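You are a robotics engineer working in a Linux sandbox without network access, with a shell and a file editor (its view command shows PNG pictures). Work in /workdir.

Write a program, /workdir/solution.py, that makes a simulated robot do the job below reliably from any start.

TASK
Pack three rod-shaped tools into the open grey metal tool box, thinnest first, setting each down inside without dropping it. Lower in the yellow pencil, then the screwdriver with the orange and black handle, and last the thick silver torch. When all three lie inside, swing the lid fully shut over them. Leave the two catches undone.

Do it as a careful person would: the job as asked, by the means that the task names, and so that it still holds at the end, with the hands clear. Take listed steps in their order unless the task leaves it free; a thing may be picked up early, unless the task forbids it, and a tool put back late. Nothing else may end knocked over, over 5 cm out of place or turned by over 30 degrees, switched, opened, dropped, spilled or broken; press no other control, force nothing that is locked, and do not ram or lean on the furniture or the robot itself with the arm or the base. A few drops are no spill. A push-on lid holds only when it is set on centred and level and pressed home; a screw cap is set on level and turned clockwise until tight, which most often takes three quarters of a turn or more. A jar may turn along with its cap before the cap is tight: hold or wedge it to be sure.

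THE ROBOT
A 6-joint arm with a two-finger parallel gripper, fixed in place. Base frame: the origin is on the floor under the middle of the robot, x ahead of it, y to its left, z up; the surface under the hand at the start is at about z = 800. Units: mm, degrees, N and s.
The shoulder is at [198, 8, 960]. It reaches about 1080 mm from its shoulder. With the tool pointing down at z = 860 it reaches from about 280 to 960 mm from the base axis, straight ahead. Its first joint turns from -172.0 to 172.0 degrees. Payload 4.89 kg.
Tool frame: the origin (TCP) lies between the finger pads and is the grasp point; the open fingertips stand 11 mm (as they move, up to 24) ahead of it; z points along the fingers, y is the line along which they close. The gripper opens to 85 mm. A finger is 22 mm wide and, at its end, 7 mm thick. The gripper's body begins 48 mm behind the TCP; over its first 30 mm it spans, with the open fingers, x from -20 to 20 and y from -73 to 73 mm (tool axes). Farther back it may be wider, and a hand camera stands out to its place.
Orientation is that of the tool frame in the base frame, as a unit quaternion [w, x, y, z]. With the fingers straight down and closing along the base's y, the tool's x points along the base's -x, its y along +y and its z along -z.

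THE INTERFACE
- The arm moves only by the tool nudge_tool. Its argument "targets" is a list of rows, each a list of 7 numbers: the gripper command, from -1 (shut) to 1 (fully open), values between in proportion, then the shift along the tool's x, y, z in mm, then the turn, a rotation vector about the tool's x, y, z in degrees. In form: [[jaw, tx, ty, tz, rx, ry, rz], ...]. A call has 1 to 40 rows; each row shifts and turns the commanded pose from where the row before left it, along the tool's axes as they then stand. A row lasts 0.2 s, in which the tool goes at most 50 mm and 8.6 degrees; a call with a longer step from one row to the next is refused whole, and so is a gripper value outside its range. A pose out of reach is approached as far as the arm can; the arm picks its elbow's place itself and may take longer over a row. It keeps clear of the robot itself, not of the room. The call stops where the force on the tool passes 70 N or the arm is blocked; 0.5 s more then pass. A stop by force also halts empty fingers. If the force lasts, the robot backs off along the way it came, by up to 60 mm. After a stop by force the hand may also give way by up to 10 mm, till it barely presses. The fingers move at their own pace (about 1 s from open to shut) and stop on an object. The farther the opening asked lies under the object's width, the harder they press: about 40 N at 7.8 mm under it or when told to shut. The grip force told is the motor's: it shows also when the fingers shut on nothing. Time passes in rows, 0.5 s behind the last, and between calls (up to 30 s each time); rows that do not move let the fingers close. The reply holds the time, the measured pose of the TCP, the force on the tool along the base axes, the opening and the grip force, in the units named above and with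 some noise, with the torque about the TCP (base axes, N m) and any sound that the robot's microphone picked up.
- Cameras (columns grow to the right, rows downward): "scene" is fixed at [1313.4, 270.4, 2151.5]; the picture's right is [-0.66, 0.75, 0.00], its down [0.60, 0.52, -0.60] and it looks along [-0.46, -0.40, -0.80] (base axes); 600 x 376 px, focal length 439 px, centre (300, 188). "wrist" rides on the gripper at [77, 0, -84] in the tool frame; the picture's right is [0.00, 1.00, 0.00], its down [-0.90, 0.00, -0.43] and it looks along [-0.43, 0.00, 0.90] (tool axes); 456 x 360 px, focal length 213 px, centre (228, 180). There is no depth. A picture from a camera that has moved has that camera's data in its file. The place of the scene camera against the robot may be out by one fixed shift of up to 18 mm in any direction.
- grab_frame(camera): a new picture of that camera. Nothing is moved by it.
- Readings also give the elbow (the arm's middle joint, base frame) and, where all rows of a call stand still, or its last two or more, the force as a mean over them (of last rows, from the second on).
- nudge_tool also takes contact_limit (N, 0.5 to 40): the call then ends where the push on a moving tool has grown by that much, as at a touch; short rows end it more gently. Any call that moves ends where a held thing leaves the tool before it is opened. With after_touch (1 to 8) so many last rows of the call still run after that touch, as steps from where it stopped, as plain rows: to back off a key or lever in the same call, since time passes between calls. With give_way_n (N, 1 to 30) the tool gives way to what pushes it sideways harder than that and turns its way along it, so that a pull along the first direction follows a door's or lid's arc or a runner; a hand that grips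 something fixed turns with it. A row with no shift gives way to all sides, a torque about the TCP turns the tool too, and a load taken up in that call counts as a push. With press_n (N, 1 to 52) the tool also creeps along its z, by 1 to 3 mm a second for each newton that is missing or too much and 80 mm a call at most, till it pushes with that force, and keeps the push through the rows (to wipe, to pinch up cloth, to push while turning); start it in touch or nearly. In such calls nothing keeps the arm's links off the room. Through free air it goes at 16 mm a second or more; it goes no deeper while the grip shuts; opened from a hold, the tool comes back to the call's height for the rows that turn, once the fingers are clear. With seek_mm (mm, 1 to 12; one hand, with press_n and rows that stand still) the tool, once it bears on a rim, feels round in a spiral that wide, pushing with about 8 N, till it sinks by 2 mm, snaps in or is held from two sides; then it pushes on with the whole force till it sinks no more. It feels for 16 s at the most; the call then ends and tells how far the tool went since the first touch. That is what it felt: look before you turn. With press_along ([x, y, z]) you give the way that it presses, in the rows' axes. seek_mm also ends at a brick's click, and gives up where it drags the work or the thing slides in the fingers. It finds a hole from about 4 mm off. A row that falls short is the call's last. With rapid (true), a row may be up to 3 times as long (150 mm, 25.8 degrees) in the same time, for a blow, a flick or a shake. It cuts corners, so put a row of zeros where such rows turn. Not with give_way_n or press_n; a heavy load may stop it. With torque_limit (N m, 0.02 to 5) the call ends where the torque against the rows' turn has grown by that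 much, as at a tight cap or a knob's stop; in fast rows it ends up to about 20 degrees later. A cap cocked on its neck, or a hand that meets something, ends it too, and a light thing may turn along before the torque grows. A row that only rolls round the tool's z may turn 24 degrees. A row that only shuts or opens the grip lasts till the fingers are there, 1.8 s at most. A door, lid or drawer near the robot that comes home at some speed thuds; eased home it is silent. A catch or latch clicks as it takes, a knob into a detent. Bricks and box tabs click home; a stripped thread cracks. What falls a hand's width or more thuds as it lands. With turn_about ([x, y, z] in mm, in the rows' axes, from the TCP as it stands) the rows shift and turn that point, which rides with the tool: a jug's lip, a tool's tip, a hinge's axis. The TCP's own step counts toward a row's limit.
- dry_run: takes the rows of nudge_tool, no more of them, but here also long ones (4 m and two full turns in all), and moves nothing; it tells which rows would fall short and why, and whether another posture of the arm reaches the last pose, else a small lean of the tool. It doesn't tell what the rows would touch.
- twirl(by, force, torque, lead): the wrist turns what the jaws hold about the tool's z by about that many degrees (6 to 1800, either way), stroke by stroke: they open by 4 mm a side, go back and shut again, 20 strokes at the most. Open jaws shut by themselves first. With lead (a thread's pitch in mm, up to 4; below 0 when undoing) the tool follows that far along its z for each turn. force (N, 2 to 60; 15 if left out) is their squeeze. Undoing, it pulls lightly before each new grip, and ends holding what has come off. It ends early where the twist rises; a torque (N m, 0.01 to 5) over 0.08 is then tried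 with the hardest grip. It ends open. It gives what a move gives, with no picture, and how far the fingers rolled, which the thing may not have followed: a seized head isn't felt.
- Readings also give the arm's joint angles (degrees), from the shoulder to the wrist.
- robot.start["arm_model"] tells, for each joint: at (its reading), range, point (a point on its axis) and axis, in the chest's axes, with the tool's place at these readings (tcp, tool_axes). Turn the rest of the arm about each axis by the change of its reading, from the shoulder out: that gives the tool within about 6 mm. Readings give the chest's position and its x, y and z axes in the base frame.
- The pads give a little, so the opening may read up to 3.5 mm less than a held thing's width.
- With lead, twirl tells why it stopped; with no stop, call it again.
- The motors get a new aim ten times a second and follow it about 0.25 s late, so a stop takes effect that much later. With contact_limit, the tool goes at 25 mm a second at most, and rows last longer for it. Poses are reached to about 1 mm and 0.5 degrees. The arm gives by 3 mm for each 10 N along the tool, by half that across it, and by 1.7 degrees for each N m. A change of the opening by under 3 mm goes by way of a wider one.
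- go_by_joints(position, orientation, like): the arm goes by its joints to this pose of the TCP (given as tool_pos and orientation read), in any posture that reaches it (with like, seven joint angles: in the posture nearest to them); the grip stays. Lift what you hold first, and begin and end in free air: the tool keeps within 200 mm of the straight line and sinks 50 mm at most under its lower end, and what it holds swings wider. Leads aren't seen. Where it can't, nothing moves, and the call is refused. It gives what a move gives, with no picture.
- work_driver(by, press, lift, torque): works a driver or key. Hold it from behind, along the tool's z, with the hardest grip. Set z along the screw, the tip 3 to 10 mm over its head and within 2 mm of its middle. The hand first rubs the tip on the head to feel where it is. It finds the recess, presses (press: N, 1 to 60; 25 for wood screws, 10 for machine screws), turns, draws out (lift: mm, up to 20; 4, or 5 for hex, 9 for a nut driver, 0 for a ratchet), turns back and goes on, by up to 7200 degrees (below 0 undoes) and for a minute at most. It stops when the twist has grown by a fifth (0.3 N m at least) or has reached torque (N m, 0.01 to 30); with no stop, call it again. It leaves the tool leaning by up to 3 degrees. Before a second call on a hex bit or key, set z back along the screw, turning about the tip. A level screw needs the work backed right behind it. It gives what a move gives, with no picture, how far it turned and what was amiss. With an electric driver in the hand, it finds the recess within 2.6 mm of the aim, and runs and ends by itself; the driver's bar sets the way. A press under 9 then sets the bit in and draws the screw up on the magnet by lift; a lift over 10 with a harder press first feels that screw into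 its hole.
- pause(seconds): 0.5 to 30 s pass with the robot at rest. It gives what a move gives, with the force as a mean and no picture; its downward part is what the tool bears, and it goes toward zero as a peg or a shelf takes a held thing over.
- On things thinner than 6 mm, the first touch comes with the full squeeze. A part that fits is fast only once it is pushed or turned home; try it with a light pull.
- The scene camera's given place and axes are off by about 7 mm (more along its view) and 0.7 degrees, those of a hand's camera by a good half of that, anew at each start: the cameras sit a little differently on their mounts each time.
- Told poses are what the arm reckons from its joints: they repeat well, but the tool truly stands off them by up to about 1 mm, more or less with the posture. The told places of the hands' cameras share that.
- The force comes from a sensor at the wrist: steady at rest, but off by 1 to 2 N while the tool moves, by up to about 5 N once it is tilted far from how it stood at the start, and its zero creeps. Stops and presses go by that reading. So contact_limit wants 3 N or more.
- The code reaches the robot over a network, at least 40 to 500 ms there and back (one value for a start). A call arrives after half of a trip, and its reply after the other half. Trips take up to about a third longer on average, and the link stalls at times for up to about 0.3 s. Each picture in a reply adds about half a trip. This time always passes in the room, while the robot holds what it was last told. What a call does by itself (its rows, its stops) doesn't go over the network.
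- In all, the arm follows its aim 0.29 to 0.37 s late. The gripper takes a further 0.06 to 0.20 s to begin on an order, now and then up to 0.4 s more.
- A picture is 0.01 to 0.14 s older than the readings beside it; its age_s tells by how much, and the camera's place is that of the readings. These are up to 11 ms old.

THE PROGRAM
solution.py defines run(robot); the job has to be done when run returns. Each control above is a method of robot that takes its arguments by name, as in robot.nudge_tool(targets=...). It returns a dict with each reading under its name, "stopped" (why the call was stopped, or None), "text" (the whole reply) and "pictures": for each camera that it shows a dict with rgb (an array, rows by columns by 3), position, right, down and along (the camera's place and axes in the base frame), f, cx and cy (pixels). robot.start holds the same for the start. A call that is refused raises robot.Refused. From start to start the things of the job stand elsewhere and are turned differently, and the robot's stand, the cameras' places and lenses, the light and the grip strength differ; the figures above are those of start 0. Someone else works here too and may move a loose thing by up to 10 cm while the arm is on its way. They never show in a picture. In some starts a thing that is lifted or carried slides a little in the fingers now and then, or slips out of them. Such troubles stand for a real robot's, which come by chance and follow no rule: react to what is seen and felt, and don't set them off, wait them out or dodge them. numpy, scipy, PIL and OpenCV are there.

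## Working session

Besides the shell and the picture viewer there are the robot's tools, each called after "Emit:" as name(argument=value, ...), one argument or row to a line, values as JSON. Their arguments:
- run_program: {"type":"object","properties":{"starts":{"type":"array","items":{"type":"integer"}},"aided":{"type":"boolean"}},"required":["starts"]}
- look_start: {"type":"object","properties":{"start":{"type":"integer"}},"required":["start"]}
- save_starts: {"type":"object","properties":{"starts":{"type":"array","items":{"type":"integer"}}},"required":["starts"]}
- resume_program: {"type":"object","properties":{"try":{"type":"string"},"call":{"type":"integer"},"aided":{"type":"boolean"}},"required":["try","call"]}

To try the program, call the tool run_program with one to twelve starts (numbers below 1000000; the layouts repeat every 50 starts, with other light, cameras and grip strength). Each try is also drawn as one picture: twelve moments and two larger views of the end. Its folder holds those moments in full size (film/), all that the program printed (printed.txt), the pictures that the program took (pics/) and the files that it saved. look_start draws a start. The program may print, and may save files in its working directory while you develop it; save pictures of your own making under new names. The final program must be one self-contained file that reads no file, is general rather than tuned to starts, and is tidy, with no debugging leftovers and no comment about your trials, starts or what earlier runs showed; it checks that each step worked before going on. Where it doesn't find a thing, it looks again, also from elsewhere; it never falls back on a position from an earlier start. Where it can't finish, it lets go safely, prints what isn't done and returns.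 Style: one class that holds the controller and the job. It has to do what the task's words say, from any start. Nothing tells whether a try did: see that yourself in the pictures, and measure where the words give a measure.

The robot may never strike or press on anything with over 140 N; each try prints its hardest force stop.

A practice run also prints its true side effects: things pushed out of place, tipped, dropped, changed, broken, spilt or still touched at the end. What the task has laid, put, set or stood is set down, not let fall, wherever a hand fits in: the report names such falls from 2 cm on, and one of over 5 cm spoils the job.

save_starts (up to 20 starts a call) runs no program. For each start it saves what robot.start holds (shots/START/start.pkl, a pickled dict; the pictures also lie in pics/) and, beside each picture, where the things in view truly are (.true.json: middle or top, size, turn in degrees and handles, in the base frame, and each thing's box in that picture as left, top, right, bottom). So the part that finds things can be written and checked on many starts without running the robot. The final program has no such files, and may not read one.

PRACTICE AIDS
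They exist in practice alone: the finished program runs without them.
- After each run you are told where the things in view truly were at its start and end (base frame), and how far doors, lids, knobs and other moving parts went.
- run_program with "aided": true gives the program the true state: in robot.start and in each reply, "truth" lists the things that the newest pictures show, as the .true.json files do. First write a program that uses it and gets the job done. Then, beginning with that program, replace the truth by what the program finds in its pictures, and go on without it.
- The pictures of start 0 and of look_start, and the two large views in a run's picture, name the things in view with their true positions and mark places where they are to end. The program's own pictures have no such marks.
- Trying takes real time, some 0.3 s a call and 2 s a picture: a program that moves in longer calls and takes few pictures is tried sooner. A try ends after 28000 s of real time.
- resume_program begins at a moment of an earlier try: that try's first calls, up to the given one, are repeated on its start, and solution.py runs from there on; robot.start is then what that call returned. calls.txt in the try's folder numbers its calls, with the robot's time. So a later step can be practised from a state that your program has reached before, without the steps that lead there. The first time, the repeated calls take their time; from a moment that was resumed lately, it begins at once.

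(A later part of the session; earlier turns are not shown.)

View /workdir/dev/v.png

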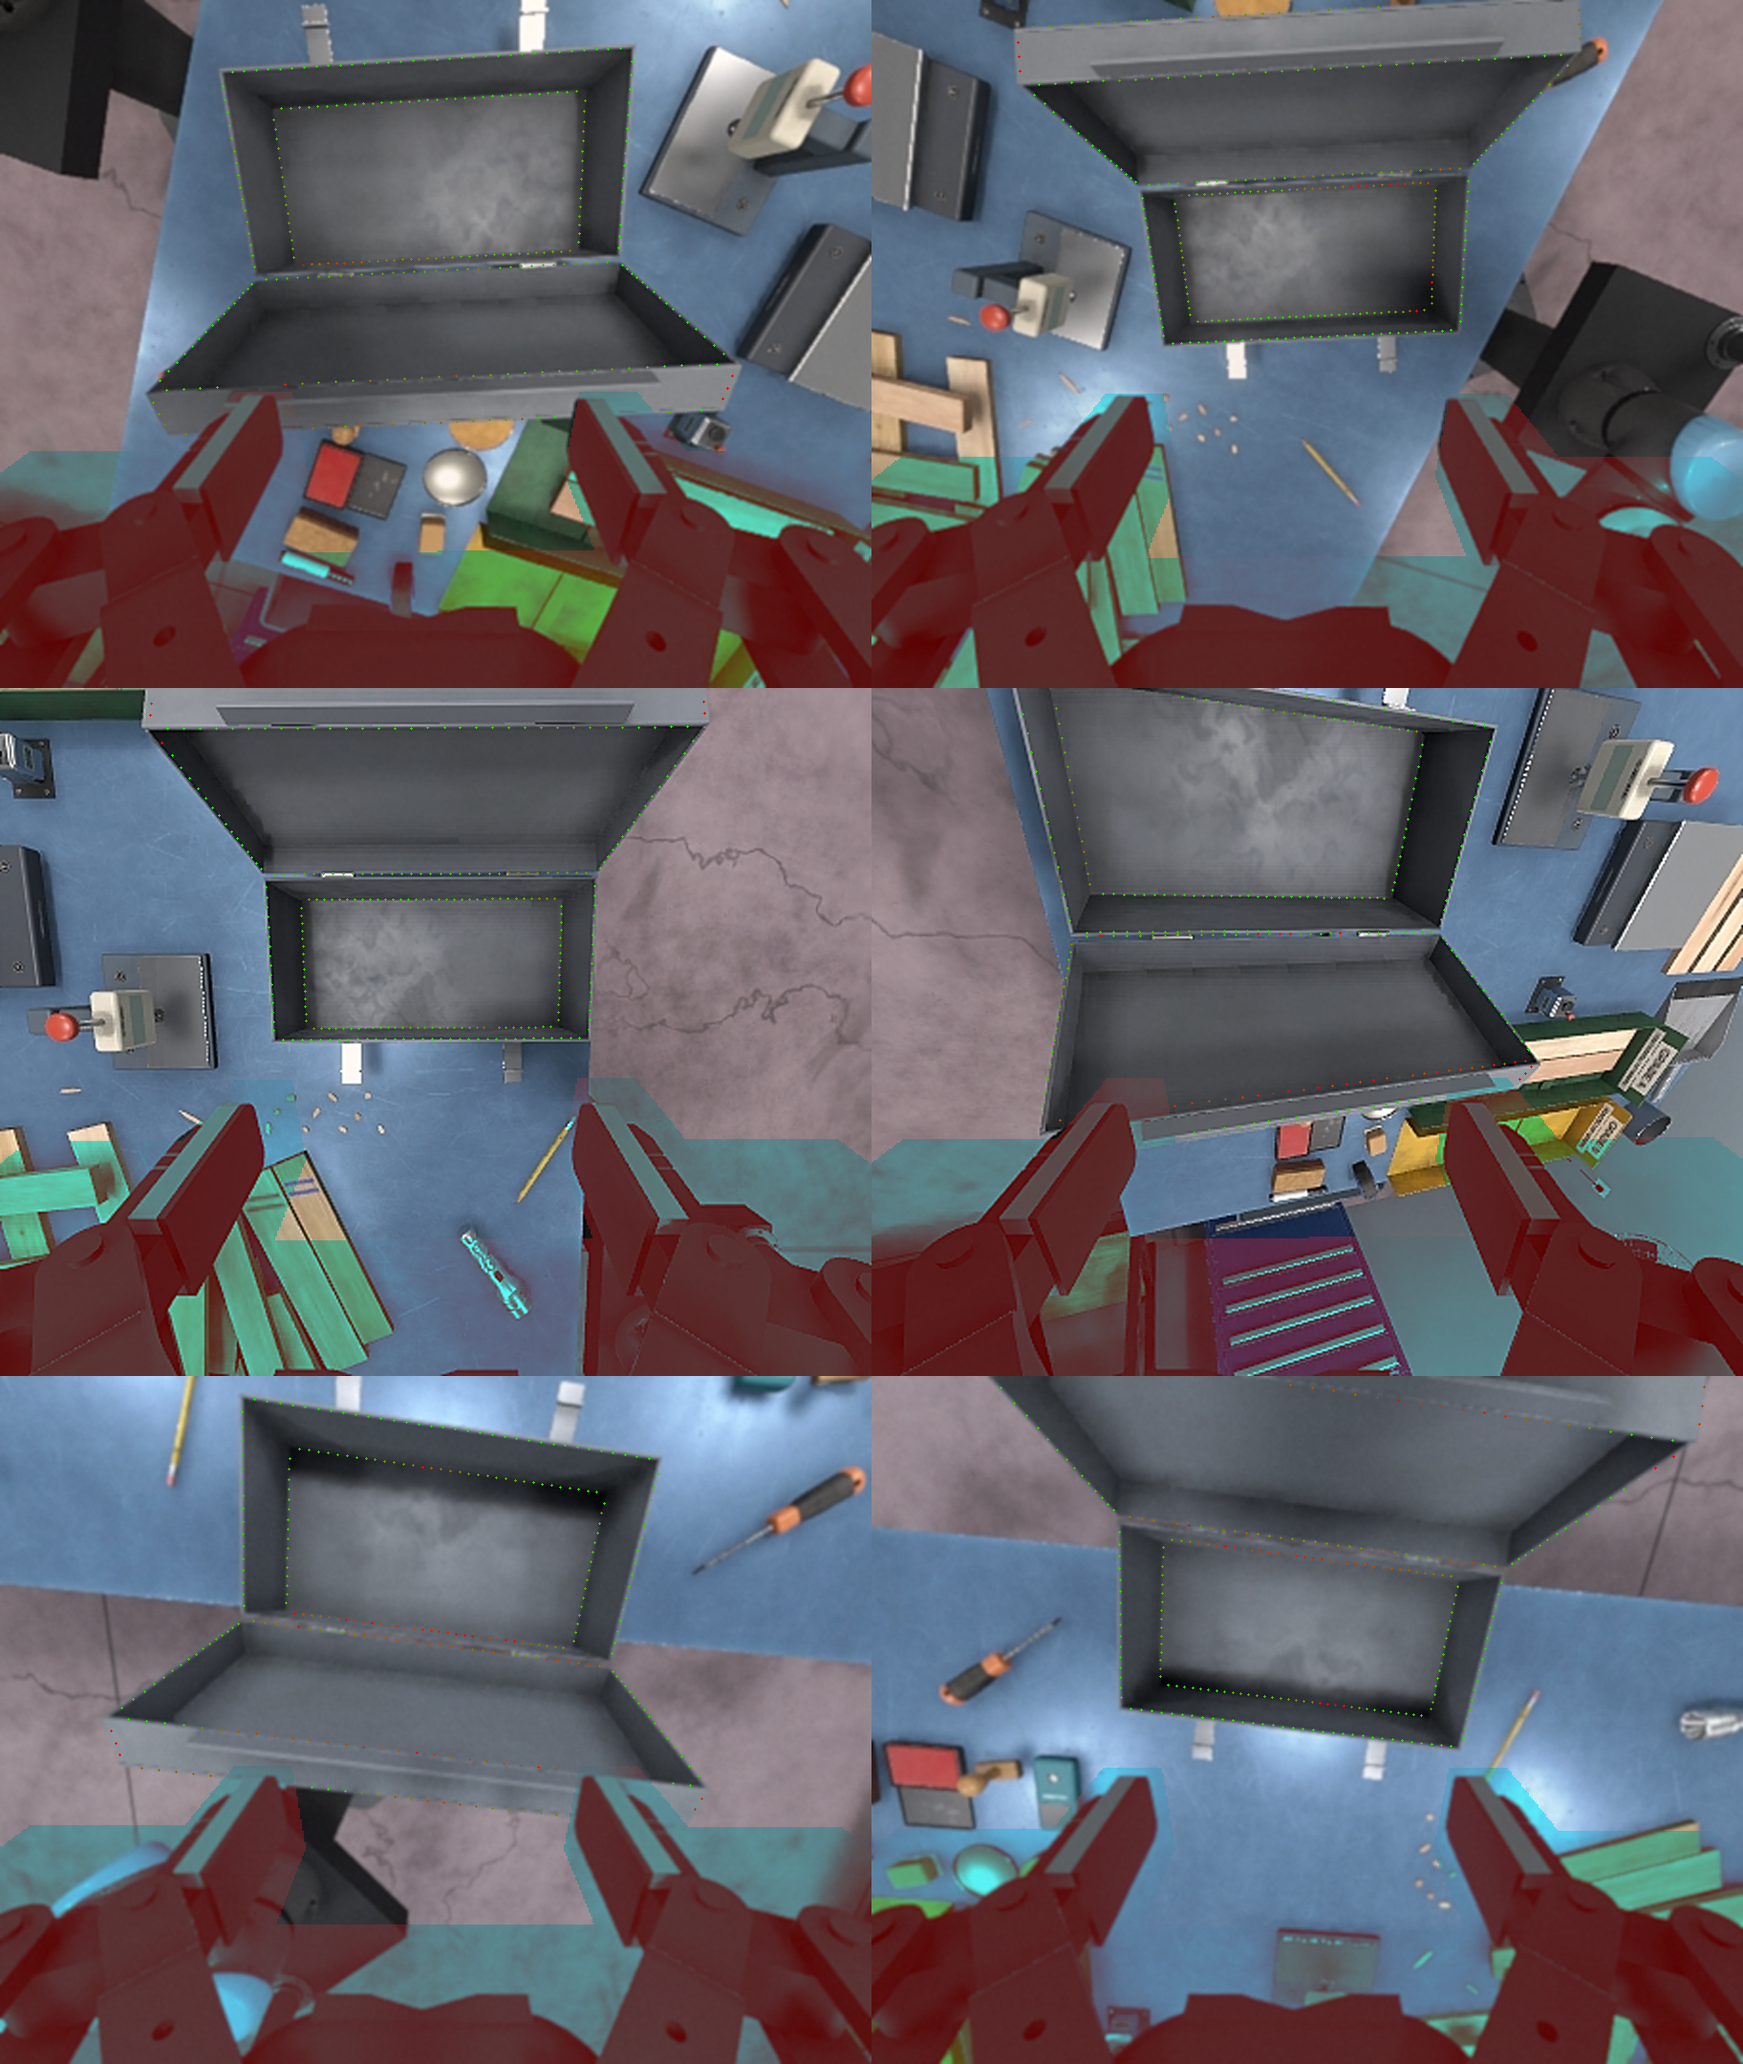

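```bash
cd /workdir; ls; ls src dev; wc -l src/* dev/*.py; cat dev/build.sh; cat src/a_head.py
```

```text
dev
pics
runs
shots
solution.py
src
start0
dev:
aided.py
ba.py
base.py
box_test.py
build.sh
exp1.py
exp2.py
exp3.py
explore.py
explore2.py
explore3.py
handpic.py
lid_test.py
mont.py
o1.py
o2.py
o3.py
plan_test.py
scene_0.png
scene_18.png
scene_27.png
scene_36.png
scene_9.png
see.py
t1.py
t2.py
tri.py
truth.py
v.png
view.py
wrist_0.png
wrist_12.png
wrist_24.png
wrist_36.png

src:
a_head.py
b_model.py
c_plan.py
d_move.py
e_see.py
f_job.py
  158 src/a_head.py
  159 src/b_model.py
  264 src/c_plan.py
   45 src/d_move.py
  187 src/e_see.py
  183 src/f_job.py
   73 dev/aided.py
   31 dev/ba.py
   67 dev/base.py
   10 dev/box_test.py
   18 dev/exp1.py
   31 dev/exp2.py
   23 dev/exp3.py
   33 dev/explore.py
   44 dev/explore2.py
   21 dev/explore3.py
    7 dev/handpic.py
    9 dev/lid_test.py
   25 dev/mont.py
   15 dev/o1.py
   19 dev/o2.py
   22 dev/o3.py
   31 dev/plan_test.py
   23 dev/see.py
   14 dev/t1.py
   21 dev/t2.py
   32 dev/tri.py
    8 dev/truth.py
   10 dev/view.py
 1583 total
#!/bin/bash
cd /workdir
case $1 in
 aided) cat src/a_head.py src/b_model.py src/c_plan.py src/d_move.py src/f_job.py dev/aided.py > solution.py;;
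 dev) cat src/a_head.py src/b_model.py src/c_plan.py src/d_move.py src/e_see.py src/f_job.py dev/logged.py > solution.py;;
 final) cat src/a_head.py src/b_model.py src/c_plan.py src/d_move.py src/e_see.py src/f_job.py > solution.py;;
esac
python3 -c "import solution"
"""Pack a pencil, a screwdriver and a torch into a tool box and swing its lid shut.

Lengths are in mm, angles in degrees, poses are 4 x 4 matrices in the base frame.
The box's frame lies on the bench under its middle, x towards the hinge and y along it.
The lid's frame lies on the hinge, x towards the lid's free edge and z out of its top.
A rod's frame lies in the middle of its axis, x towards its point or lens.
"""
import itertools
from types import SimpleNamespace

import cv2
import numpy as np
from scipy import ndimage
from scipy.optimize import least_squares
from scipy.sparse.csgraph import dijkstra
from scipy.spatial.transform import Rotation

X, Y, Z = np.eye(3)
BENCH = 800.0
CARRY_HEIGHT = BENCH + 260      # above whatever else stands on the bench

# The arm
SHOULDER = np.array([60.0, 0.0, 960.0])
UPPER_ARM, FOREARM, ELBOW_OFFSET, WRIST_OFFSET, WRIST, HAND = 425, 392, 7, 127, 100, 242
JOINT_MIN = np.array([-140, -45, 9, -60, 14, -171])
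JOINT_MAX = np.array([115, 105, 160, 267, 166, 171])
JOINT_LEVER = np.array([14, 12, 9, 5, 5, 2])    # about how far a degree moves the hand
FULL_GAP = 85.0
SURVEY = [(q1, -8, 58, 58, 90, 0) for q1 in (-68, -14, 40)]
CAMERA_IN_HAND = np.array([[0, -0.9026, -0.4305, 77], [1, 0, 0, 0],
                           [0, -0.4305, 0.9026, -84], [0, 0, 0, 1]])
MAST = [((-120, -195, 0), (-70, -145, 1500)), ((-125, -260, 1490), (-30, -80, 1585))]

# The box
BOX_X, BOX_Y, BOX_Z, WALL, FLOOR = 100.0, 200.0, 130.0, 2.0, 3.0
HINGE_X, LID_OPEN, LID_REACH, LID_DEPTH = 101.5, 105.0, 201.0, 40.0
LIP_REACH, LIP_Y, LIP_THICK = 214.0, 141.0, 5.0
BAR_REACH, BAR_HEIGHT, BAR_Y, BAR_THICK = 101.5, 68.0, 66.0, 9.0
LID_TIPS = 56.0                 # from here on the lid comes down by its own weight
LID_APPROACH = 55.0
HIDING_PLACES = [(0, 0, 10), (200, -130, 10), (200, 130, 10), (0, 300, 10), (0, -300, 10), (-220, 0, 10)]

# The rods. shape: (x, radius) along the axis. hold: the first, best and last x to grip at.
# width: at that place. tip_height: what the fingertips keep from the ground under the rod.
RODS = {
    "pencil": SimpleNamespace(
        height=4.0, width=8.0, hold=(-74, 0, 62), most_roll=8, tip_height=1.0,
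        shape=[(-86, 4), (86, 4)],
        parts=[("yellow", -61, 70, 0.9), ("orange", -84, -78, 0.1), ("yellow", -74, -66, -0.1),
               ("yellow", 86, 100, -0.15), ("yellow", -104, -90, -0.15)]),
    "screwdriver": SimpleNamespace(
        height=15.5, width=31.0, hold=(-88, -48, -20), most_roll=32, tip_height=3.0,
        shape=[(-102, 15), (-45, 16), (0, 13), (8, 4), (102, 4)],
        parts=[("orange", -18, 1, 0.3), ("orange", -99, -89, 0.25), ("black", -82, -25, 0.3),
               ("steel", 14, 85, 0.15), ("orange", -76, -30, -0.4)]),
    "torch": SimpleNamespace(
        height=19.0, width=27.0, hold=(-68, -10, 5), most_roll=32, tip_height=4.0,
        shape=[(-84, 14), (22, 14), (43, 21), (84, 21)],
        parts=[("steel", -81, -8, 0.5), ("steel", 22, 81, 0.5), ("steel", 90, 102, -0.15),
               ("steel", -102, -90, -0.15)]),
}
GRASP_PLAY, RELEASE_PLAY = 24.0, 14.0       # how much wider than a rod the fingers open
PLACING_SPREAD = (10, 20, 12, 7, 3)         # steps of the search for x, y, yaw, roll and tilt


class Stuck(Exception):
    """A step of the job cannot be done."""


def unit(v):
    return v / np.linalg.norm(v, axis=-1, keepdims=True)


def dot(a, b):
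    return np.sum(a * b, axis=-1)


def shift(x=0.0, y=0.0, z=0.0):
    """Translations; the arguments may be arrays."""
    offset = np.stack(np.broadcast_arrays(x, y, z), axis=-1)
    pose = np.tile(np.eye(4), offset.shape[:-1] + (1, 1))
    pose[..., :3, 3] = offset
    return pose


def turn(axis, degrees):
    """Rotations about an axis through the origin; the angle may be an array."""
    angles = np.asarray(np.radians(degrees))[..., None, None]
    cross = np.zeros((4, 4))
    cross[:3, :3] = np.cross(np.eye(3), axis)
    return np.eye(4) + np.sin(angles) * cross + (1 - np.cos(angles)) * (cross @ cross)


def apply(pose, points):
    """Points (..., n, 3) carried by poses (..., 4, 4)."""
    return points @ np.swapaxes(pose[..., :3, :3], -1, -2) + pose[..., None, :3, 3]


def between(start, end, count):
    """Poses on the straight way from start to end, the start left out."""
    parts = np.arange(1, count + 1)[:, None] / count
    swing = Rotation.from_matrix(start[:3, :3].T @ end[:3, :3]).as_rotvec()
    poses = shift(*(start[:3, 3] + parts * (end[:3, 3] - start[:3, 3])).T)
    poses[:, :3, :3] = start[:3, :3] @ Rotation.from_rotvec(parts * swing).as_matrix()
    return poses


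def apart(a, b):
    """Distance and angle between two poses."""
    cosine = (np.trace(a[:3, :3].T @ b[:3, :3]) - 1) / 2
    return np.linalg.norm(a[:3, 3] - b[:3, 3]), np.degrees(np.arccos(np.clip(cosine, -1, 1)))


def grid(*choices):
    """Every combination of the choices, as one array per choice."""
    return np.array(list(itertools.product(*choices)), float).T


def over(value, limit):
    return np.maximum(value - limit, 0)


def cramp(room):
    """A cost for having little room."""
    return 0.7 * over(22, room) + 3 * over(12, room) + 12 * over(5, room)


def search(cost, seeds, spread, keep=32, rounds=8):
    """Improve the cheapest seeds (n, k) by random steps, giving ever more of them to the best.

    cost takes k arrays. Returns the improved seeds and their costs, cheapest first.
    """
    random = np.random.default_rng(0)
    costs = np.concatenate([cost(*part.T) for part in np.array_split(seeds, 1 + len(seeds) // 2000)])
    best, costs = seeds[np.argsort(costs)[:keep]], np.sort(costs)[:keep]
    for alive in np.geomspace(len(best), min(len(best), 4), rounds).astype(int):
        shape = (alive, 24 * keep // alive, len(spread))
        steps = random.normal(0, spread, shape) * (random.random(shape) < 0.5)
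        steps *= np.r_[0, np.geomspace(0.1, 2, shape[1] - 1)][:, None]
        tried = best[:alive, None] + steps
        outcome = cost(*tried.reshape(-1, len(spread)).T).reshape(shape[:2])
        best[:alive], costs[:alive] = tried[np.arange(alive), outcome.argmin(axis=1)], outcome.min(axis=1)
        best, costs = best[np.argsort(costs)], np.sort(costs)
    return best, costs


class ToolPacker:
    """The controller and the job."""

    def __init__(self, robot):
        self.robot = robot
        self.gap = FULL_GAP         # the opening that the fingers were last told
        self.mount = np.zeros(6)    # how the hand's camera sits against its told place
        self.box, self.lid_angle = None, LID_OPEN
        self.rods, self.slots = {}, {}
        self.read(robot.start)
```

```bash
cd /workdir; cat src/b_model.py src/d_move.py
```

```text
    # ------------------------------------------------------------------ arm model

    @staticmethod
    def forward(joints):
        """Tool poses for joint angles (n, 6), and balls (n, m, 4) that cover the arm's links."""
        q1, q2, q3, q4, q5, q6 = np.radians(joints).T[..., None]
        ahead, left = np.cos(q1) * X + np.sin(q1) * Y, np.cos(q1) * Y - np.sin(q1) * X
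        elbow = SHOULDER + ELBOW_OFFSET * left + UPPER_ARM * (np.sin(q2) * ahead + np.cos(q2) * Z)
        wrist1 = elbow + FOREARM * (np.sin(q2 + q3) * ahead + np.cos(q2 + q3) * Z)
        wrist2 = wrist1 + WRIST_OFFSET * left
        link = np.cos(q2 + q3 - q4) * ahead - np.sin(q2 + q3 - q4) * Z
        wrist3 = wrist2 + WRIST * link
        z = np.cos(q5) * left - np.sin(q5) * np.cross(link, left)
        x = np.sin(q6) * np.cross(link, z) - np.cos(q6) * link
        poses = shift(*(wrist3 + HAND * z).T)
        poses[:, :3, :3] = np.stack([x, np.cross(z, x), z], axis=-1)
        thin = elbow + 0.3 * (wrist1 - elbow)
        caps = elbow + 165 * left, wrist1 - 28 * left, wrist2 - 26 * link, wrist3 - 26 * z
        links = [(SHOULDER + 138 * left, elbow + 131 * left, 60, 7), (caps[0], elbow + 70 * left, 75, 2),
                 (elbow, thin, 58, 3), (thin, wrist1, 41, 14), (wrist1, wrist2, 42, 5), (wrist2, wrist3, 42, 4),
                 (wrist3, wrist3 + 25 * z, 42, 2), *((cap, cap, 47, 1) for cap in caps[1:])]
        balls = [np.c_[a + part * (b - a), np.full(len(a), radius)]
                 for a, b, radius, count in links for part in np.linspace(0, 1, count)]
        return poses, np.stack(balls, axis=1)

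    @staticmethod
    def inverse(poses):
        """Joint angles (..., 6) with the elbow up; NaN for a pose that is out of reach."""
        x, z = poses[..., :3, 0], poses[..., :3, 2]
        wrist3 = poses[..., :3, 3] - HAND * z - SHOULDER
        with np.errstate(invalid="ignore", divide="ignore"):
            q1 = np.arctan2(wrist3[..., 1], wrist3[..., 0]) - np.arcsin(
                (ELBOW_OFFSET + WRIST_OFFSET) / np.hypot(wrist3[..., 0], wrist3[..., 1]))
            cos1, sin1 = np.cos(q1)[..., None], np.sin(q1)[..., None]
            ahead, left = cos1 * X + sin1 * Y, cos1 * Y - sin1 * X
            link = unit(np.cross(z, left))
            wrist1 = wrist3 - WRIST * link
            out, up = dot(wrist1, ahead), wrist1[..., 2]
            q3 = np.arccos((out ** 2 + up ** 2 - UPPER_ARM ** 2 - FOREARM ** 2) / (2 * UPPER_ARM * FOREARM))
            q2 = np.arctan2(out, up) - np.arctan2(FOREARM * np.sin(q3), UPPER_ARM + FOREARM * np.cos(q3))
            q4 = q2 + q3 - np.arctan2(-link[..., 2], dot(link, ahead))
            q6 = np.arctan2(dot(x, np.cross(link, z)), -dot(x, link))
            joints = np.degrees(np.stack([q1, q2, q3, q4, np.arccos(dot(z, left)), q6], axis=-1))
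            joints[..., 3] = (joints[..., 3] + 76) % 360 - 76
            joints[~np.all((joints > JOINT_MIN) & (joints < JOINT_MAX), axis=-1)] = np.nan
        return joints

    @staticmethod
    def strain(joints):
        """A cost for postures that are stretched, folded or near a joint's end."""
        cost = (over(28, joints[..., 2]) + over(joints[..., 2], 145) + over(abs(joints[..., 4] - 90), 55)
                + over(abs(joints[..., 5]), 155))
        return np.where(np.isnan(cost), np.inf, cost)

    @staticmethod
    def fingertip(gap):
        """How far the fingertips stand ahead of the TCP; they swing on links."""
        return np.sqrt(57.0 ** 2 - (gap / 2 - 5) ** 2) - 32.5

    def hand(self, gap, fingers=True):
        """Balls (x, y, z, radius) in the tool's frame that cover the hand."""
        y, tip = gap / 2, self.fingertip(gap)
        knuckle = np.array([0, min(57 + 0.15 * gap, 63), -62 - 0.31 * gap, 9])
        joint = np.array([0, y + 26, tip - 49, 11])
        side = [knuckle, joint, (knuckle + joint) / 2, (0, 12, -68, 19), (0, 24, -86, 19)]
        if fingers:
            side += [(x, y + 4, tip - 4, 4) for x in (-7, 0, 7)]
            side += [(x, y + 7, tip - back, 7.5) for x in (-4, 4) for back in (15, 25, 35)]
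            side += [(x, y + 7, tip - 45, 10) for x in (-9, 9)]
        middle = [(0, 0, z, 43) for z in (-125, -155, -188)]
        middle += [(-43, 0, -90, 21), (-43, 0, -108, 21), (81, 0, -100, 23), (52, 0, -116, 12)]
        return np.vstack([side, np.array(side) * (1, -1, 1, 1), middle])

    @staticmethod
    def rod_balls(name, pose):
        """Balls that cover a rod at a pose."""
        xs, radii = np.array(RODS[name].shape, float).T
        along = np.linspace(xs[0] + radii[0] / 2, xs[-1] - radii[-1] / 2, 16)
        return np.c_[apply(pose, np.outer(along, X)), np.interp(along, xs, radii)]

    def lid_pose(self, angle):
        return self.box @ shift(HINGE_X, 0, BOX_Z) @ turn(Y, angle) @ turn(Z, 180)

    def box_blocks(self):
        """The box's walls and catches as blocks: (pose, lower corner, upper corner)."""
        x, y, z = BOX_X, BOX_Y, BOX_Z
        corners = [((-x, -y, 0), (WALL - x, y, z)), ((x - WALL, -y, 0), (x + 3, y, z + 3)),
                   ((-x, -y, 0), (x, WALL - y, z)), ((-x, y - WALL, 0), (x, y, z)),
                   ((-x - 68, -126, 72), (-x, -92, 112)), ((-x - 68, 92, 72), (-x, 126, 112))]
        return [(self.box, *pair) for pair in corners]

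    def lid_blocks(self, angle):
        corners = [((0, -BOX_Y, 0), (LID_REACH, BOX_Y, LID_DEPTH)),
                   ((0, -LIP_Y, 0), (LIP_REACH, LIP_Y, LIP_THICK)),
                   ((BAR_REACH - 6, -BAR_Y, 0), (BAR_REACH + 6, BAR_Y, BAR_HEIGHT + 5))]
        return [(self.lid_pose(angle), *pair) for pair in corners]

    def rod_blocks(self, rods=None, but=None, only=None):
        blocks = []
        for name, pose in (rods or self.rods).items():
            if name != but and only in (None, name):
                blocks += [(pose, (x0, -max(r0, r1), -max(r0, r1)), (x1, max(r0, r1), max(r0, r1)))
                           for (x0, r0), (x1, r1) in itertools.pairwise(RODS[name].shape)]
        return blocks

    def obstacles(self, lid=True):
        blocks = [(np.eye(4), *pair) for pair in MAST]
        if self.box is not None:
            blocks += self.box_blocks() + (self.lid_blocks(self.lid_angle) if lid else [])
        return blocks

    @staticmethod
    def distance(balls, blocks):
        """The least distance from balls (..., m, 4) to the blocks; below 0 where they overlap."""
        least = np.full(balls.shape[:-2], 1000.0)
        for pose, low, high in blocks:
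            local = apply(np.linalg.inv(pose), balls[..., :3])
            outside = np.maximum(np.maximum(low - local, local - high), 0)
            least = np.minimum(least, np.min(np.sqrt(dot(outside, outside)) - balls[..., 3], axis=-1))
        return least

    @staticmethod
    def hidden(eyes, points, blocks):
        """Whether blocks stand between the eyes and the points."""
        covered = False
        for pose, low, high in blocks:
            start, end = ((v - pose[:3, 3]) @ pose[:3, :3] for v in (eyes, points))
            a, b = ((corner - start) / (end - start + 1e-9) for corner in (low, high))
            enter, leave = np.minimum(a, b).max(axis=-1), np.maximum(a, b).min(axis=-1)
            covered = covered | (np.maximum(enter, 0) < np.minimum(leave, 1 - 3 / np.linalg.norm(end - start, axis=-1)))
        return covered

    @staticmethod
    def carried(poses, balls):
        """Balls of the tool's frame at the given tool poses."""
        centres = apply(poses, balls[:, :3])
        return np.concatenate([centres, np.broadcast_to(balls[:, 3:], centres.shape[:-1] + (1,))], axis=-1)

    def clearance(self, joints, body, blocks):
        """The room that the arm and the balls of body have in postures (n, 6); below 0 if they have none."""
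        room = np.full(len(joints), -100.0)
        valid = ~np.isnan(joints[:, 0])
        if valid.any():
            poses, links = self.forward(joints[valid])
            body = self.carried(poses, body)
            bulky = np.concatenate([links, body[:, body[0, :, 3] > 21.5]], axis=1)
            stand = [(np.eye(4), SHOULDER - (75, 75, 900), SHOULDER + 75)]
            room[valid] = np.min([self.distance(np.concatenate([links, body], axis=1), blocks),
                                  self.distance(body, stand),
                                  np.min(bulky[..., 2] - bulky[..., 3], axis=1) - BENCH], axis=0)
        return room

    def passage(self, poses, body, blocks):
        """The room along a string of tool poses; below 0 if the arm cannot follow it smoothly."""
        joints = self.inverse(poses)
        if not np.all(abs(np.diff(joints, axis=0)) < 40):
            return -100.0
        return self.clearance(joints, body, blocks).min()

    # ------------------------------------------------------------------ moving

    def read(self, reply):
        """Take over the readings of a reply."""
        self.pose = shift(*reply["tool_pos"])
        self.pose[:3, :3] = Rotation.from_quat(reply["orientation"], scalar_first=True).as_matrix()
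        self.joints = np.delete(reply["joint angles"], 2)
        self.opening = reply["finger_gap"]

    def move(self, poses, step=45.0, gaps=None, **limits):
        """Go through the poses in rows of at most step mm. Tells whether nothing stopped the arm."""
        rows, last = [], self.pose
        for pose, gap in zip(poses, [self.gap] * len(poses) if gaps is None else gaps):
            length, angle = apart(last, pose)
            rows += [(part, gap) for part in between(last, pose, 1 + int(max(length / step, angle / 7.5)))]
            last = pose
        while rows:
            targets, last = [], self.pose
            for pose, self.gap in rows[:40]:
                change = np.linalg.inv(last) @ pose
                swing = Rotation.from_matrix(change[:3, :3]).as_rotvec(degrees=True)
                targets.append([2 * self.gap / FULL_GAP - 1, *change[:3, 3], *swing])
                last = pose
            reply = self.robot.nudge_tool(targets=np.array(targets).tolist(), **limits)
            self.read(reply)
            if reply["stopped"] or apart(self.pose, last)[0] > 12:
                return False
            rows = rows[40:]
        return True

    def set_gap(self, gap):
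        if gap != self.gap:
            self.gap = gap
            self.read(self.robot.nudge_tool(targets=[[float(2 * gap / FULL_GAP - 1)] + [0] * 6]))

    def travel(self, route, step=45.0):
        """Follow a route of postures, each leg straight in the joints' angles."""
        poses = []
        for start, end in itertools.pairwise([self.joints, *route]):
            fine = self.forward(np.linspace(start, end, 400))[0]
            pace = np.cumsum([max(length / step, angle / 7.5) for length, angle in map(apart, fine, fine[1:])])
            count = 1 + int(pace[-1] / 0.93)
            poses += list(fine[1:][np.searchsorted(pace, np.arange(1, count) * pace[-1] / count)]) + [fine[-1]]
        return self.move(poses, step)
```

```bash
cd /workdir; cat src/c_plan.py
```

```text
    # ------------------------------------------------------------------ planning

    def route(self, goal, body):
        """Postures that lead the arm to the goal posture through free air, or None (a lazy road map)."""
        blocks = self.obstacles()
        ends = np.array([self.joints, goal])
        end_poses = self.forward(ends)[0]
        end_room = self.clearance(ends, body, blocks)

        def is_free(joints):
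            places = self.forward(joints)[0][:, None, :3, 3]
            offsets = places - end_poses[:, :3, 3]
            ramp = end_poses[:, 2, 3] - 10 + 0.8 * over(np.hypot(offsets[..., 0], offsets[..., 1]), 70)
            needed = np.min(end_room - 4 + 0.06 * np.linalg.norm(offsets, axis=-1), axis=1)
            return ((places[:, 0, 2] > np.minimum(ramp.min(axis=1), CARRY_HEIGHT)) &
                    (self.clearance(joints, body, blocks) > np.minimum(needed, 28)))

        def leg_is_free(a, b):
            return is_free(np.linspace(a, b, 2 + int(np.linalg.norm((a - b) * JOINT_LEVER) / 20))).all()

        if leg_is_free(*ends):
            return [goal]
        random = np.random.default_rng(0)
        for spread, count in ((70, 60), (150, 150), (250, 300)):
            nodes = [ends]
            for pose, end, other in zip(end_poses, ends, ends[::-1]):
                offsets = random.normal(0, spread, (count, 3))
                offsets[:, 2] = abs(offsets[:, 2]) + over(CARRY_HEIGHT, pose[2, 3]) * random.uniform(0, 1.4, count)
                joints = self.inverse(shift(*offsets.T) @ pose)
                joints[:, 5] = end[5]
                joints[:, 3:] += (other - end)[3:] * over(random.uniform(-1, 1, (count, 1)), 0)
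                joints = joints[~np.isnan(joints[:, 0])]
                nodes.append(joints[is_free(joints)] if len(joints) else joints)
            nodes = np.vstack(nodes)
            lengths = np.linalg.norm((nodes[:, None] - nodes) * JOINT_LEVER, axis=-1) + 30
            lengths += 0.0005 * lengths ** 2
            checked = set()
            for _ in range(500):
                total, before = dijkstra(lengths, indices=1, return_predecessors=True)
                if np.isinf(total[0]):
                    break
                way = [0]
                while way[-1] != 1:
                    way.append(before[way[-1]])
                for a, b in set(itertools.pairwise(way)) - checked:
                    if not leg_is_free(nodes[a], nodes[b]):
                        lengths[a, b] = lengths[b, a] = np.inf
                        break
                    checked.add((a, b))
                else:
                    return list(nodes[way[1:]])
        return None

    def way_out(self, pose, body, blocks, lengths):
        """The best pose to draw back to along a straight line, or None if there is no room."""
        inward = unit((SHOULDER - pose[:3, 3]) * (1, 1, 0))
        back = -pose[:3, 2]
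        here = self.passage(pose[None], body, blocks)
        best, best_score = None, -np.inf
        headings = [back, Z, back + Z, back + 0.4 * inward, Z + 0.3 * inward]
        headings += [up + 0.4 * side * self.box[:3, axis] for up in (back, Z) for side in (1, -1) for axis in (0, 1)]
        for rank, heading in enumerate(unit(np.array(headings))):
            for length in lengths if heading[2] > 0.3 else []:
                end = shift(*(length * heading)) @ pose
                room = self.passage(between(pose, end, 14), body, blocks)
                score = min(room, 20) - 0.3 * rank + 0.03 * length - 0.1 * self.strain(self.inverse(end))
                if min(room, here) > 1 and room > min(here - 3, 12) and score > best_score:
                    best, best_score = end, score
        return best

    def pinch(self, name, along, roll, pitch, flip):
        """Tool poses in a rod's frame that pinch it as deeply as the ground under it allows."""
        spec = RODS[name]
        facing = turn(X, 180 + roll) @ turn(Z, 180 * flip) @ turn(Y, pitch)
        roll, pitch = np.radians(abs(roll)), np.radians(abs(pitch))
        depth = (spec.height - spec.tip_height - (spec.width / 2 + 8) * np.sin(roll)) / np.cos(roll)
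        beyond = (depth - 11 * np.sin(pitch)) / np.cos(pitch)
        return shift(along) @ facing @ shift(0, 0, beyond - self.fingertip(spec.width))

    def grasp_cost(self, name, along, roll, pitch, flip):
        spec = RODS[name]
        joints = self.inverse(self.rods[name] @ self.pinch(name, along, roll, pitch, flip))
        room = self.clearance(joints, self.hand(spec.width + GRASP_PLAY), self.obstacles() + self.rod_blocks(but=name))
        first, best, last = spec.hold
        beyond = over(first, along) + over(along, last) + over(abs(roll), spec.most_roll) + over(abs(pitch), 65)
        return (0.15 * abs(along - best) + abs(roll) * (0.3 + 8 / spec.most_roll) + 0.3 * abs(pitch)
                + over(abs(pitch), 30) + 50 * beyond + self.strain(joints) + cramp(room))

    def placing(self, name, grip, x, y, yaw, roll, tilt):
        """The rod's and the tool's poses for laying the rod at (x, y, yaw) in the box.

        The hand is rolled about the rod by roll. Where the arm has no room to come right down,
        tilt sets the rod on one end with the held end a little higher. Also gives by how much
        the rod's middle then still settles.
        """
        spec = RODS[name]
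        held = turn(X, roll - grip[1]) @ self.pinch(name, *grip)
        tips = self.carried(turn(Y, tilt) @ held, self.hand(spec.width + RELEASE_PLAY / 2))
        sunk = -spec.height - np.min(tips[..., 2] - tips[..., 3], axis=-1)
        settle = np.maximum(spec.shape[-1][0] * np.sin(np.radians(abs(tilt))), sunk)
        rod = self.box @ shift(x, y, FLOOR + spec.height + settle) @ turn(Z, yaw) @ turn(Y, tilt)
        return rod, rod @ held, settle

    def placing_cost(self, name, grip, x, y, yaw, roll, tilt):
        rod, pose, settle = self.placing(name, grip, x, y, yaw, roll, tilt)
        joints, blocks = self.inverse(pose), self.obstacles()
        hand = self.hand(RODS[name].width + RELEASE_PLAY)
        rod = self.carried(rod, self.rod_balls(name, np.eye(4)))
        room = np.minimum(self.clearance(joints, hand, blocks), self.distance(rod, blocks))
        low = np.concatenate([rod, self.carried(pose, hand[hand[:, 2] > -5])], axis=1)
        cost = (self.strain(joints) + cramp(room) + 0.3 * abs(roll) + 3.5 * settle + 8 * over(settle, 15)
                + 0.04 * over(120, abs(y)) + 50 * (over(settle, 30) + over(abs(x), BOX_X - 20) + over(abs(y), BOX_Y - 20)))
        for other in RODS.keys() - {name}:
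            spare = self.distance(low, self.slots.get(other, []) + self.rod_blocks(only=other))
            cost += over(18, spare) * 0.5 + over(4, spare) * 2 + (spare < 0) * RODS[other].width
        return cost

    @staticmethod
    def placing_seeds(count):
        random = np.random.default_rng(1)
        return np.c_[random.uniform((-40, -130, 0, -25), (40, 130, 360, 25), (count, 4)),
                     random.choice((0, 0, 0, 10, -10), count)]

    def reserve_slots(self):
        """Keep room in the box for each rod and the fingers on it, the thickest choosing first."""
        self.slots = {}
        for name in ("torch", "screwdriver"):
            along = RODS[name].hold[1]

            def cost(pitch, flip, *place):
                return 0.3 * abs(pitch) + self.placing_cost(name, (along, 0 * pitch, pitch, flip), *place)

            grips = np.resize(grid((0, 15, -15, 30, -30), (0, 1)).T, (4000, 2))
            pitch, flip, *place = search(cost, np.c_[grips, self.placing_seeds(4000)], (8, 0, *PLACING_SPREAD))[0][0]
            rod, reach = self.placing(name, (along, 0.0, pitch, flip), *place)[0], RODS[name].width / 2 + 16
            self.slots[name] = self.rod_blocks({name: rod}) + [(rod, (along - 11, -reach, -10), (along + 11, reach, 0))]

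    def plan_pick(self, name):
        """The grip that is cheapest together with the placing it allows, and the route to it."""
        spec = RODS[name]
        grips = grid(spec.hold, np.linspace(-1, 1, 7) * spec.most_roll, range(-60, 61, 10), (0, 1)).T
        costs = self.grasp_cost(name, *grips.T)
        if np.isinf(costs.min()):
            return None
        odds = 1 / (20 + costs - costs.min()) ** 3
        grips = np.random.default_rng(2).choice(grips, 6000, p=odds / odds.sum())

        def cost(*choice):
            return self.grasp_cost(name, *choice[:4]) + self.placing_cost(name, choice[:4], *choice[4:])

        blocks, hand = self.obstacles() + self.rod_blocks(but=name), self.hand(spec.width + GRASP_PLAY)
        choices, costs = search(cost, np.c_[grips, self.placing_seeds(6000)], (12, 5, 8, 0, *PLACING_SPREAD), 48, 16)
        for choice, c in zip(choices, costs):
            grip = choice[:4]
            held = self.pinch(name, *grip)
            body = np.vstack([hand, self.rod_balls(name, np.linalg.inv(held))])
            hover = self.way_out(self.rods[name] @ held, body, blocks, (130, 90))
            route = hover is not None and self.route(self.inverse(hover), hand)
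            if route:
                return SimpleNamespace(grip=grip, place=choice[4:], route=route, cost=c,
                                       back=hover @ np.linalg.inv(self.rods[name] @ held))
        return None

    def plan_placing(self, name, pick):
        """Where to lay the held rod, the pose to start down from, and the route to that."""
        width = RODS[name].width
        rod = self.rod_balls(name, np.linalg.inv(self.pinch(name, *pick.grip)))
        seeds = np.vstack([pick.place, self.placing_seeds(4000)])
        for place, c in zip(*search(lambda *place: self.placing_cost(name, pick.grip, *place), seeds, PLACING_SPREAD)):
            lying, pose, settle = self.placing(name, pick.grip, *place)
            rise = BENCH + BOX_Z + 70 - lying[2, 3]
            hover = self.way_out(pose, np.vstack([self.hand(width + RELEASE_PLAY), rod]), self.obstacles(), (rise,))
            route = hover is not None and self.route(self.inverse(hover), np.vstack([self.hand(width), rod]))
            if route:
                return SimpleNamespace(place=place, rod=lying, pose=pose, hover=hover, settle=settle, route=route, cost=c)
        return None

    def swing_poses(self, angles, style, along, first_lean, last_lean, slant, flip):
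        """Tool poses and finger gaps (options, angles) that take the lid along.

        "bar": the fingers pinch the bar of the handle. "fork": they straddle the lid's free edge
        loosely and draw out at the end until only the lip rests on the lower finger. "lip": they
        pinch the lip, for a lid at arm's length, and turn into a fork once it tips over.
        The lean is the angle about the hinge line between the lid's plane and the hand.
        """
        along, first_lean, last_lean, slant, flip = (v[:, None] for v in (along, first_lean, last_lean, slant, flip))
        lean = last_lean + (first_lean - last_lean) * angles / LID_OPEN
        sin, cos = np.sin(np.radians(lean)), np.cos(np.radians(lean))
        if style == "bar":
            anchor, depth, aside = shift(BAR_REACH, along, BAR_HEIGHT), 12.0, 0.0
            gap = np.full(lean.shape, BAR_THICK)
        else:
            anchor, lip = shift(LIP_REACH, along, 0), LIP_REACH - LID_REACH
            low = np.minimum((lip + WALL) * sin, 0)
            deep = 17 if style == "lip" else np.maximum(lip * cos - LID_DEPTH * sin + 13, 17)
            depth = (lip - 4) / cos + (deep - (lip - 4) / cos) * np.interp(angles, (10, 30), (0, 1))
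            high = np.maximum(lip * sin + LID_DEPTH * cos, (LID_DEPTH + depth * sin) / cos * (sin > 0))
            gap = np.maximum(np.max(high - low, axis=1) + 6, (high - low)[:, 0] + 20)[:, None] + 0 * lean
            gap[gap > FULL_GAP] = np.nan
            pushing = np.interp(angles, (55, 72, 98, LID_OPEN), (0, 1, 1, 0.5))
            if style == "lip":
                gap += (LIP_THICK * cos - low - gap) * np.interp(angles, (LID_TIPS - 12, LID_TIPS), (0, 1))
                gap[(lean > -20) & (angles >= LID_TIPS)] = np.nan
                pushing = 0
            aside = (1 - pushing) * (low + gap / 2) + pushing * (high - gap / 2)
        lead = self.fingertip(gap) * np.cos(np.radians(slant)) + 11 * abs(np.sin(np.radians(slant)))
        hand = turn(Y, -90) @ turn(Z, 180 * flip - 90) @ turn(Y, slant)
        return self.lid_pose(angles) @ anchor @ turn(Y, -lean) @ shift(lead - depth, 0, aside) @ hand, gap

    def lid_swings(self):
        """Ways to swing the lid shut, cheapest first: (style, option)."""
        angles = self.lid_angle * np.array([1, 1, 0.91, 0.81, 0.69, 0.56, 0.43, 0.29, 0.17, 0.09, 0, 0])
        clear_of_lid = shift(0, 0, -LID_APPROACH * np.r_[1, np.zeros(len(angles) - 2), 1])
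        slants, places, found = range(-60, 61, 15), (-110, -55, 0, 55, 110), []
        styles = {"fork": grid(places, (-55, -45, -30, -15, 0, 20), (15, 25, 35, 45), slants, (0, 1)),
                  "lip": grid(places, (-85, -78, -70, -60), (15, 20, 25, 35), slants, (0, 1)),
                  "bar": grid((-30, 0, 30), (40, 50, 60, 75, 90), (50, 60, 75, 90, 105, 120), slants, (0, 1))}
        for style, options in styles.items():
            along, first_lean, last_lean, slant, _ = options
            poses, gaps = self.swing_poses(angles, style, *options)
            joints = self.inverse(poses @ clear_of_lid)
            smooth = np.flatnonzero(np.all(abs(np.diff(joints, axis=1)) < 45, axis=(1, 2)))
            cost = 0.25 * abs(slant) + 0.02 * abs(along) + self.strain(joints).max(axis=1) + 15 * (style != "fork")
            if style == "bar":
                cost += 0.2 * abs(last_lean - first_lean) + 0.5 * over(55, np.minimum(first_lean, last_lean))
            else:
                cost += 0.4 * over(-first_lean, 30) + 0.4 * over(last_lean, 30)
            for i in smooth[np.argsort(cost[smooth])[:150]]:
                room = min(self.clearance(joints[i, k, None], self.hand(gaps[i, k], fingers=False),
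                                          self.obstacles(lid=False) + self.lid_blocks(angle))[0]
                           for k, angle in enumerate(angles))
                wrists = self.forward(joints[i])[1][:, 19:]
                lowest = np.min(wrists[..., 2] - wrists[..., 3])
                if room > 3:
                    found.append((cost[i] + cramp(room + 4) + 0.3 * over(CARRY_HEIGHT - 20, lowest), style, options[:, i, None], room, lowest))
        return sorted(found, key=lambda swing: swing[0])

    def plan_look(self, marks, distance, unlike=None):
        """A route to where the hand's camera sees the marks from about that distance.

        unlike is a tool pose from which the hand should be well turned.
        """
        lean_x, lean_y, spin, farther = grid(*[range(-45, 46, 9)] * 2, range(0, 360, 20), (0.85, 1, 1.2, 1.5))
        eyes = (shift(*marks.mean(axis=0)) @ turn(X, lean_x) @ turn(Y, lean_y) @ shift(0, 0, distance * farther)
                @ turn(Z, spin) @ turn(X, 180 - 16))
        poses = eyes @ np.linalg.inv(CAMERA_IN_HAND)
        joints = self.inverse(poses)
        seen = apply(np.linalg.inv(eyes), marks)
        across, down = seen[..., 0] / seen[..., 2], seen[..., 1] / seen[..., 2]
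        outside = over(abs(across), 0.85) + over(down, 0.1) + over(-0.72, down)
        hidden = self.hidden(eyes[:, None, :3, 3], marks, self.obstacles())
        cost = (0.5 * np.hypot(lean_x, lean_y) + 40 * abs(farther - 1) + 200 * outside.mean(axis=1)
                + 100 * hidden.mean(axis=1) + 0.5 * self.strain(joints) + 2 * over(BENCH + 170, poses[:, 2, 3])
                + 0.006 * np.linalg.norm(np.nan_to_num(joints - self.joints) * JOINT_LEVER, axis=1))
        if unlike is not None:
            cost += 30 * over(poses[:, :3, 1] @ unlike[:3, 1], -0.3)
        best = np.argsort(cost)[:600]
        cost = cost[best] + cramp(self.clearance(joints[best], self.hand(FULL_GAP), self.obstacles()) - 20)
        for i in np.argsort(cost)[:min(6, np.sum(cost < 200))]:
            route = self.route(joints[best[i]], self.hand(self.gap))
            if route:
                return route
        return None
```

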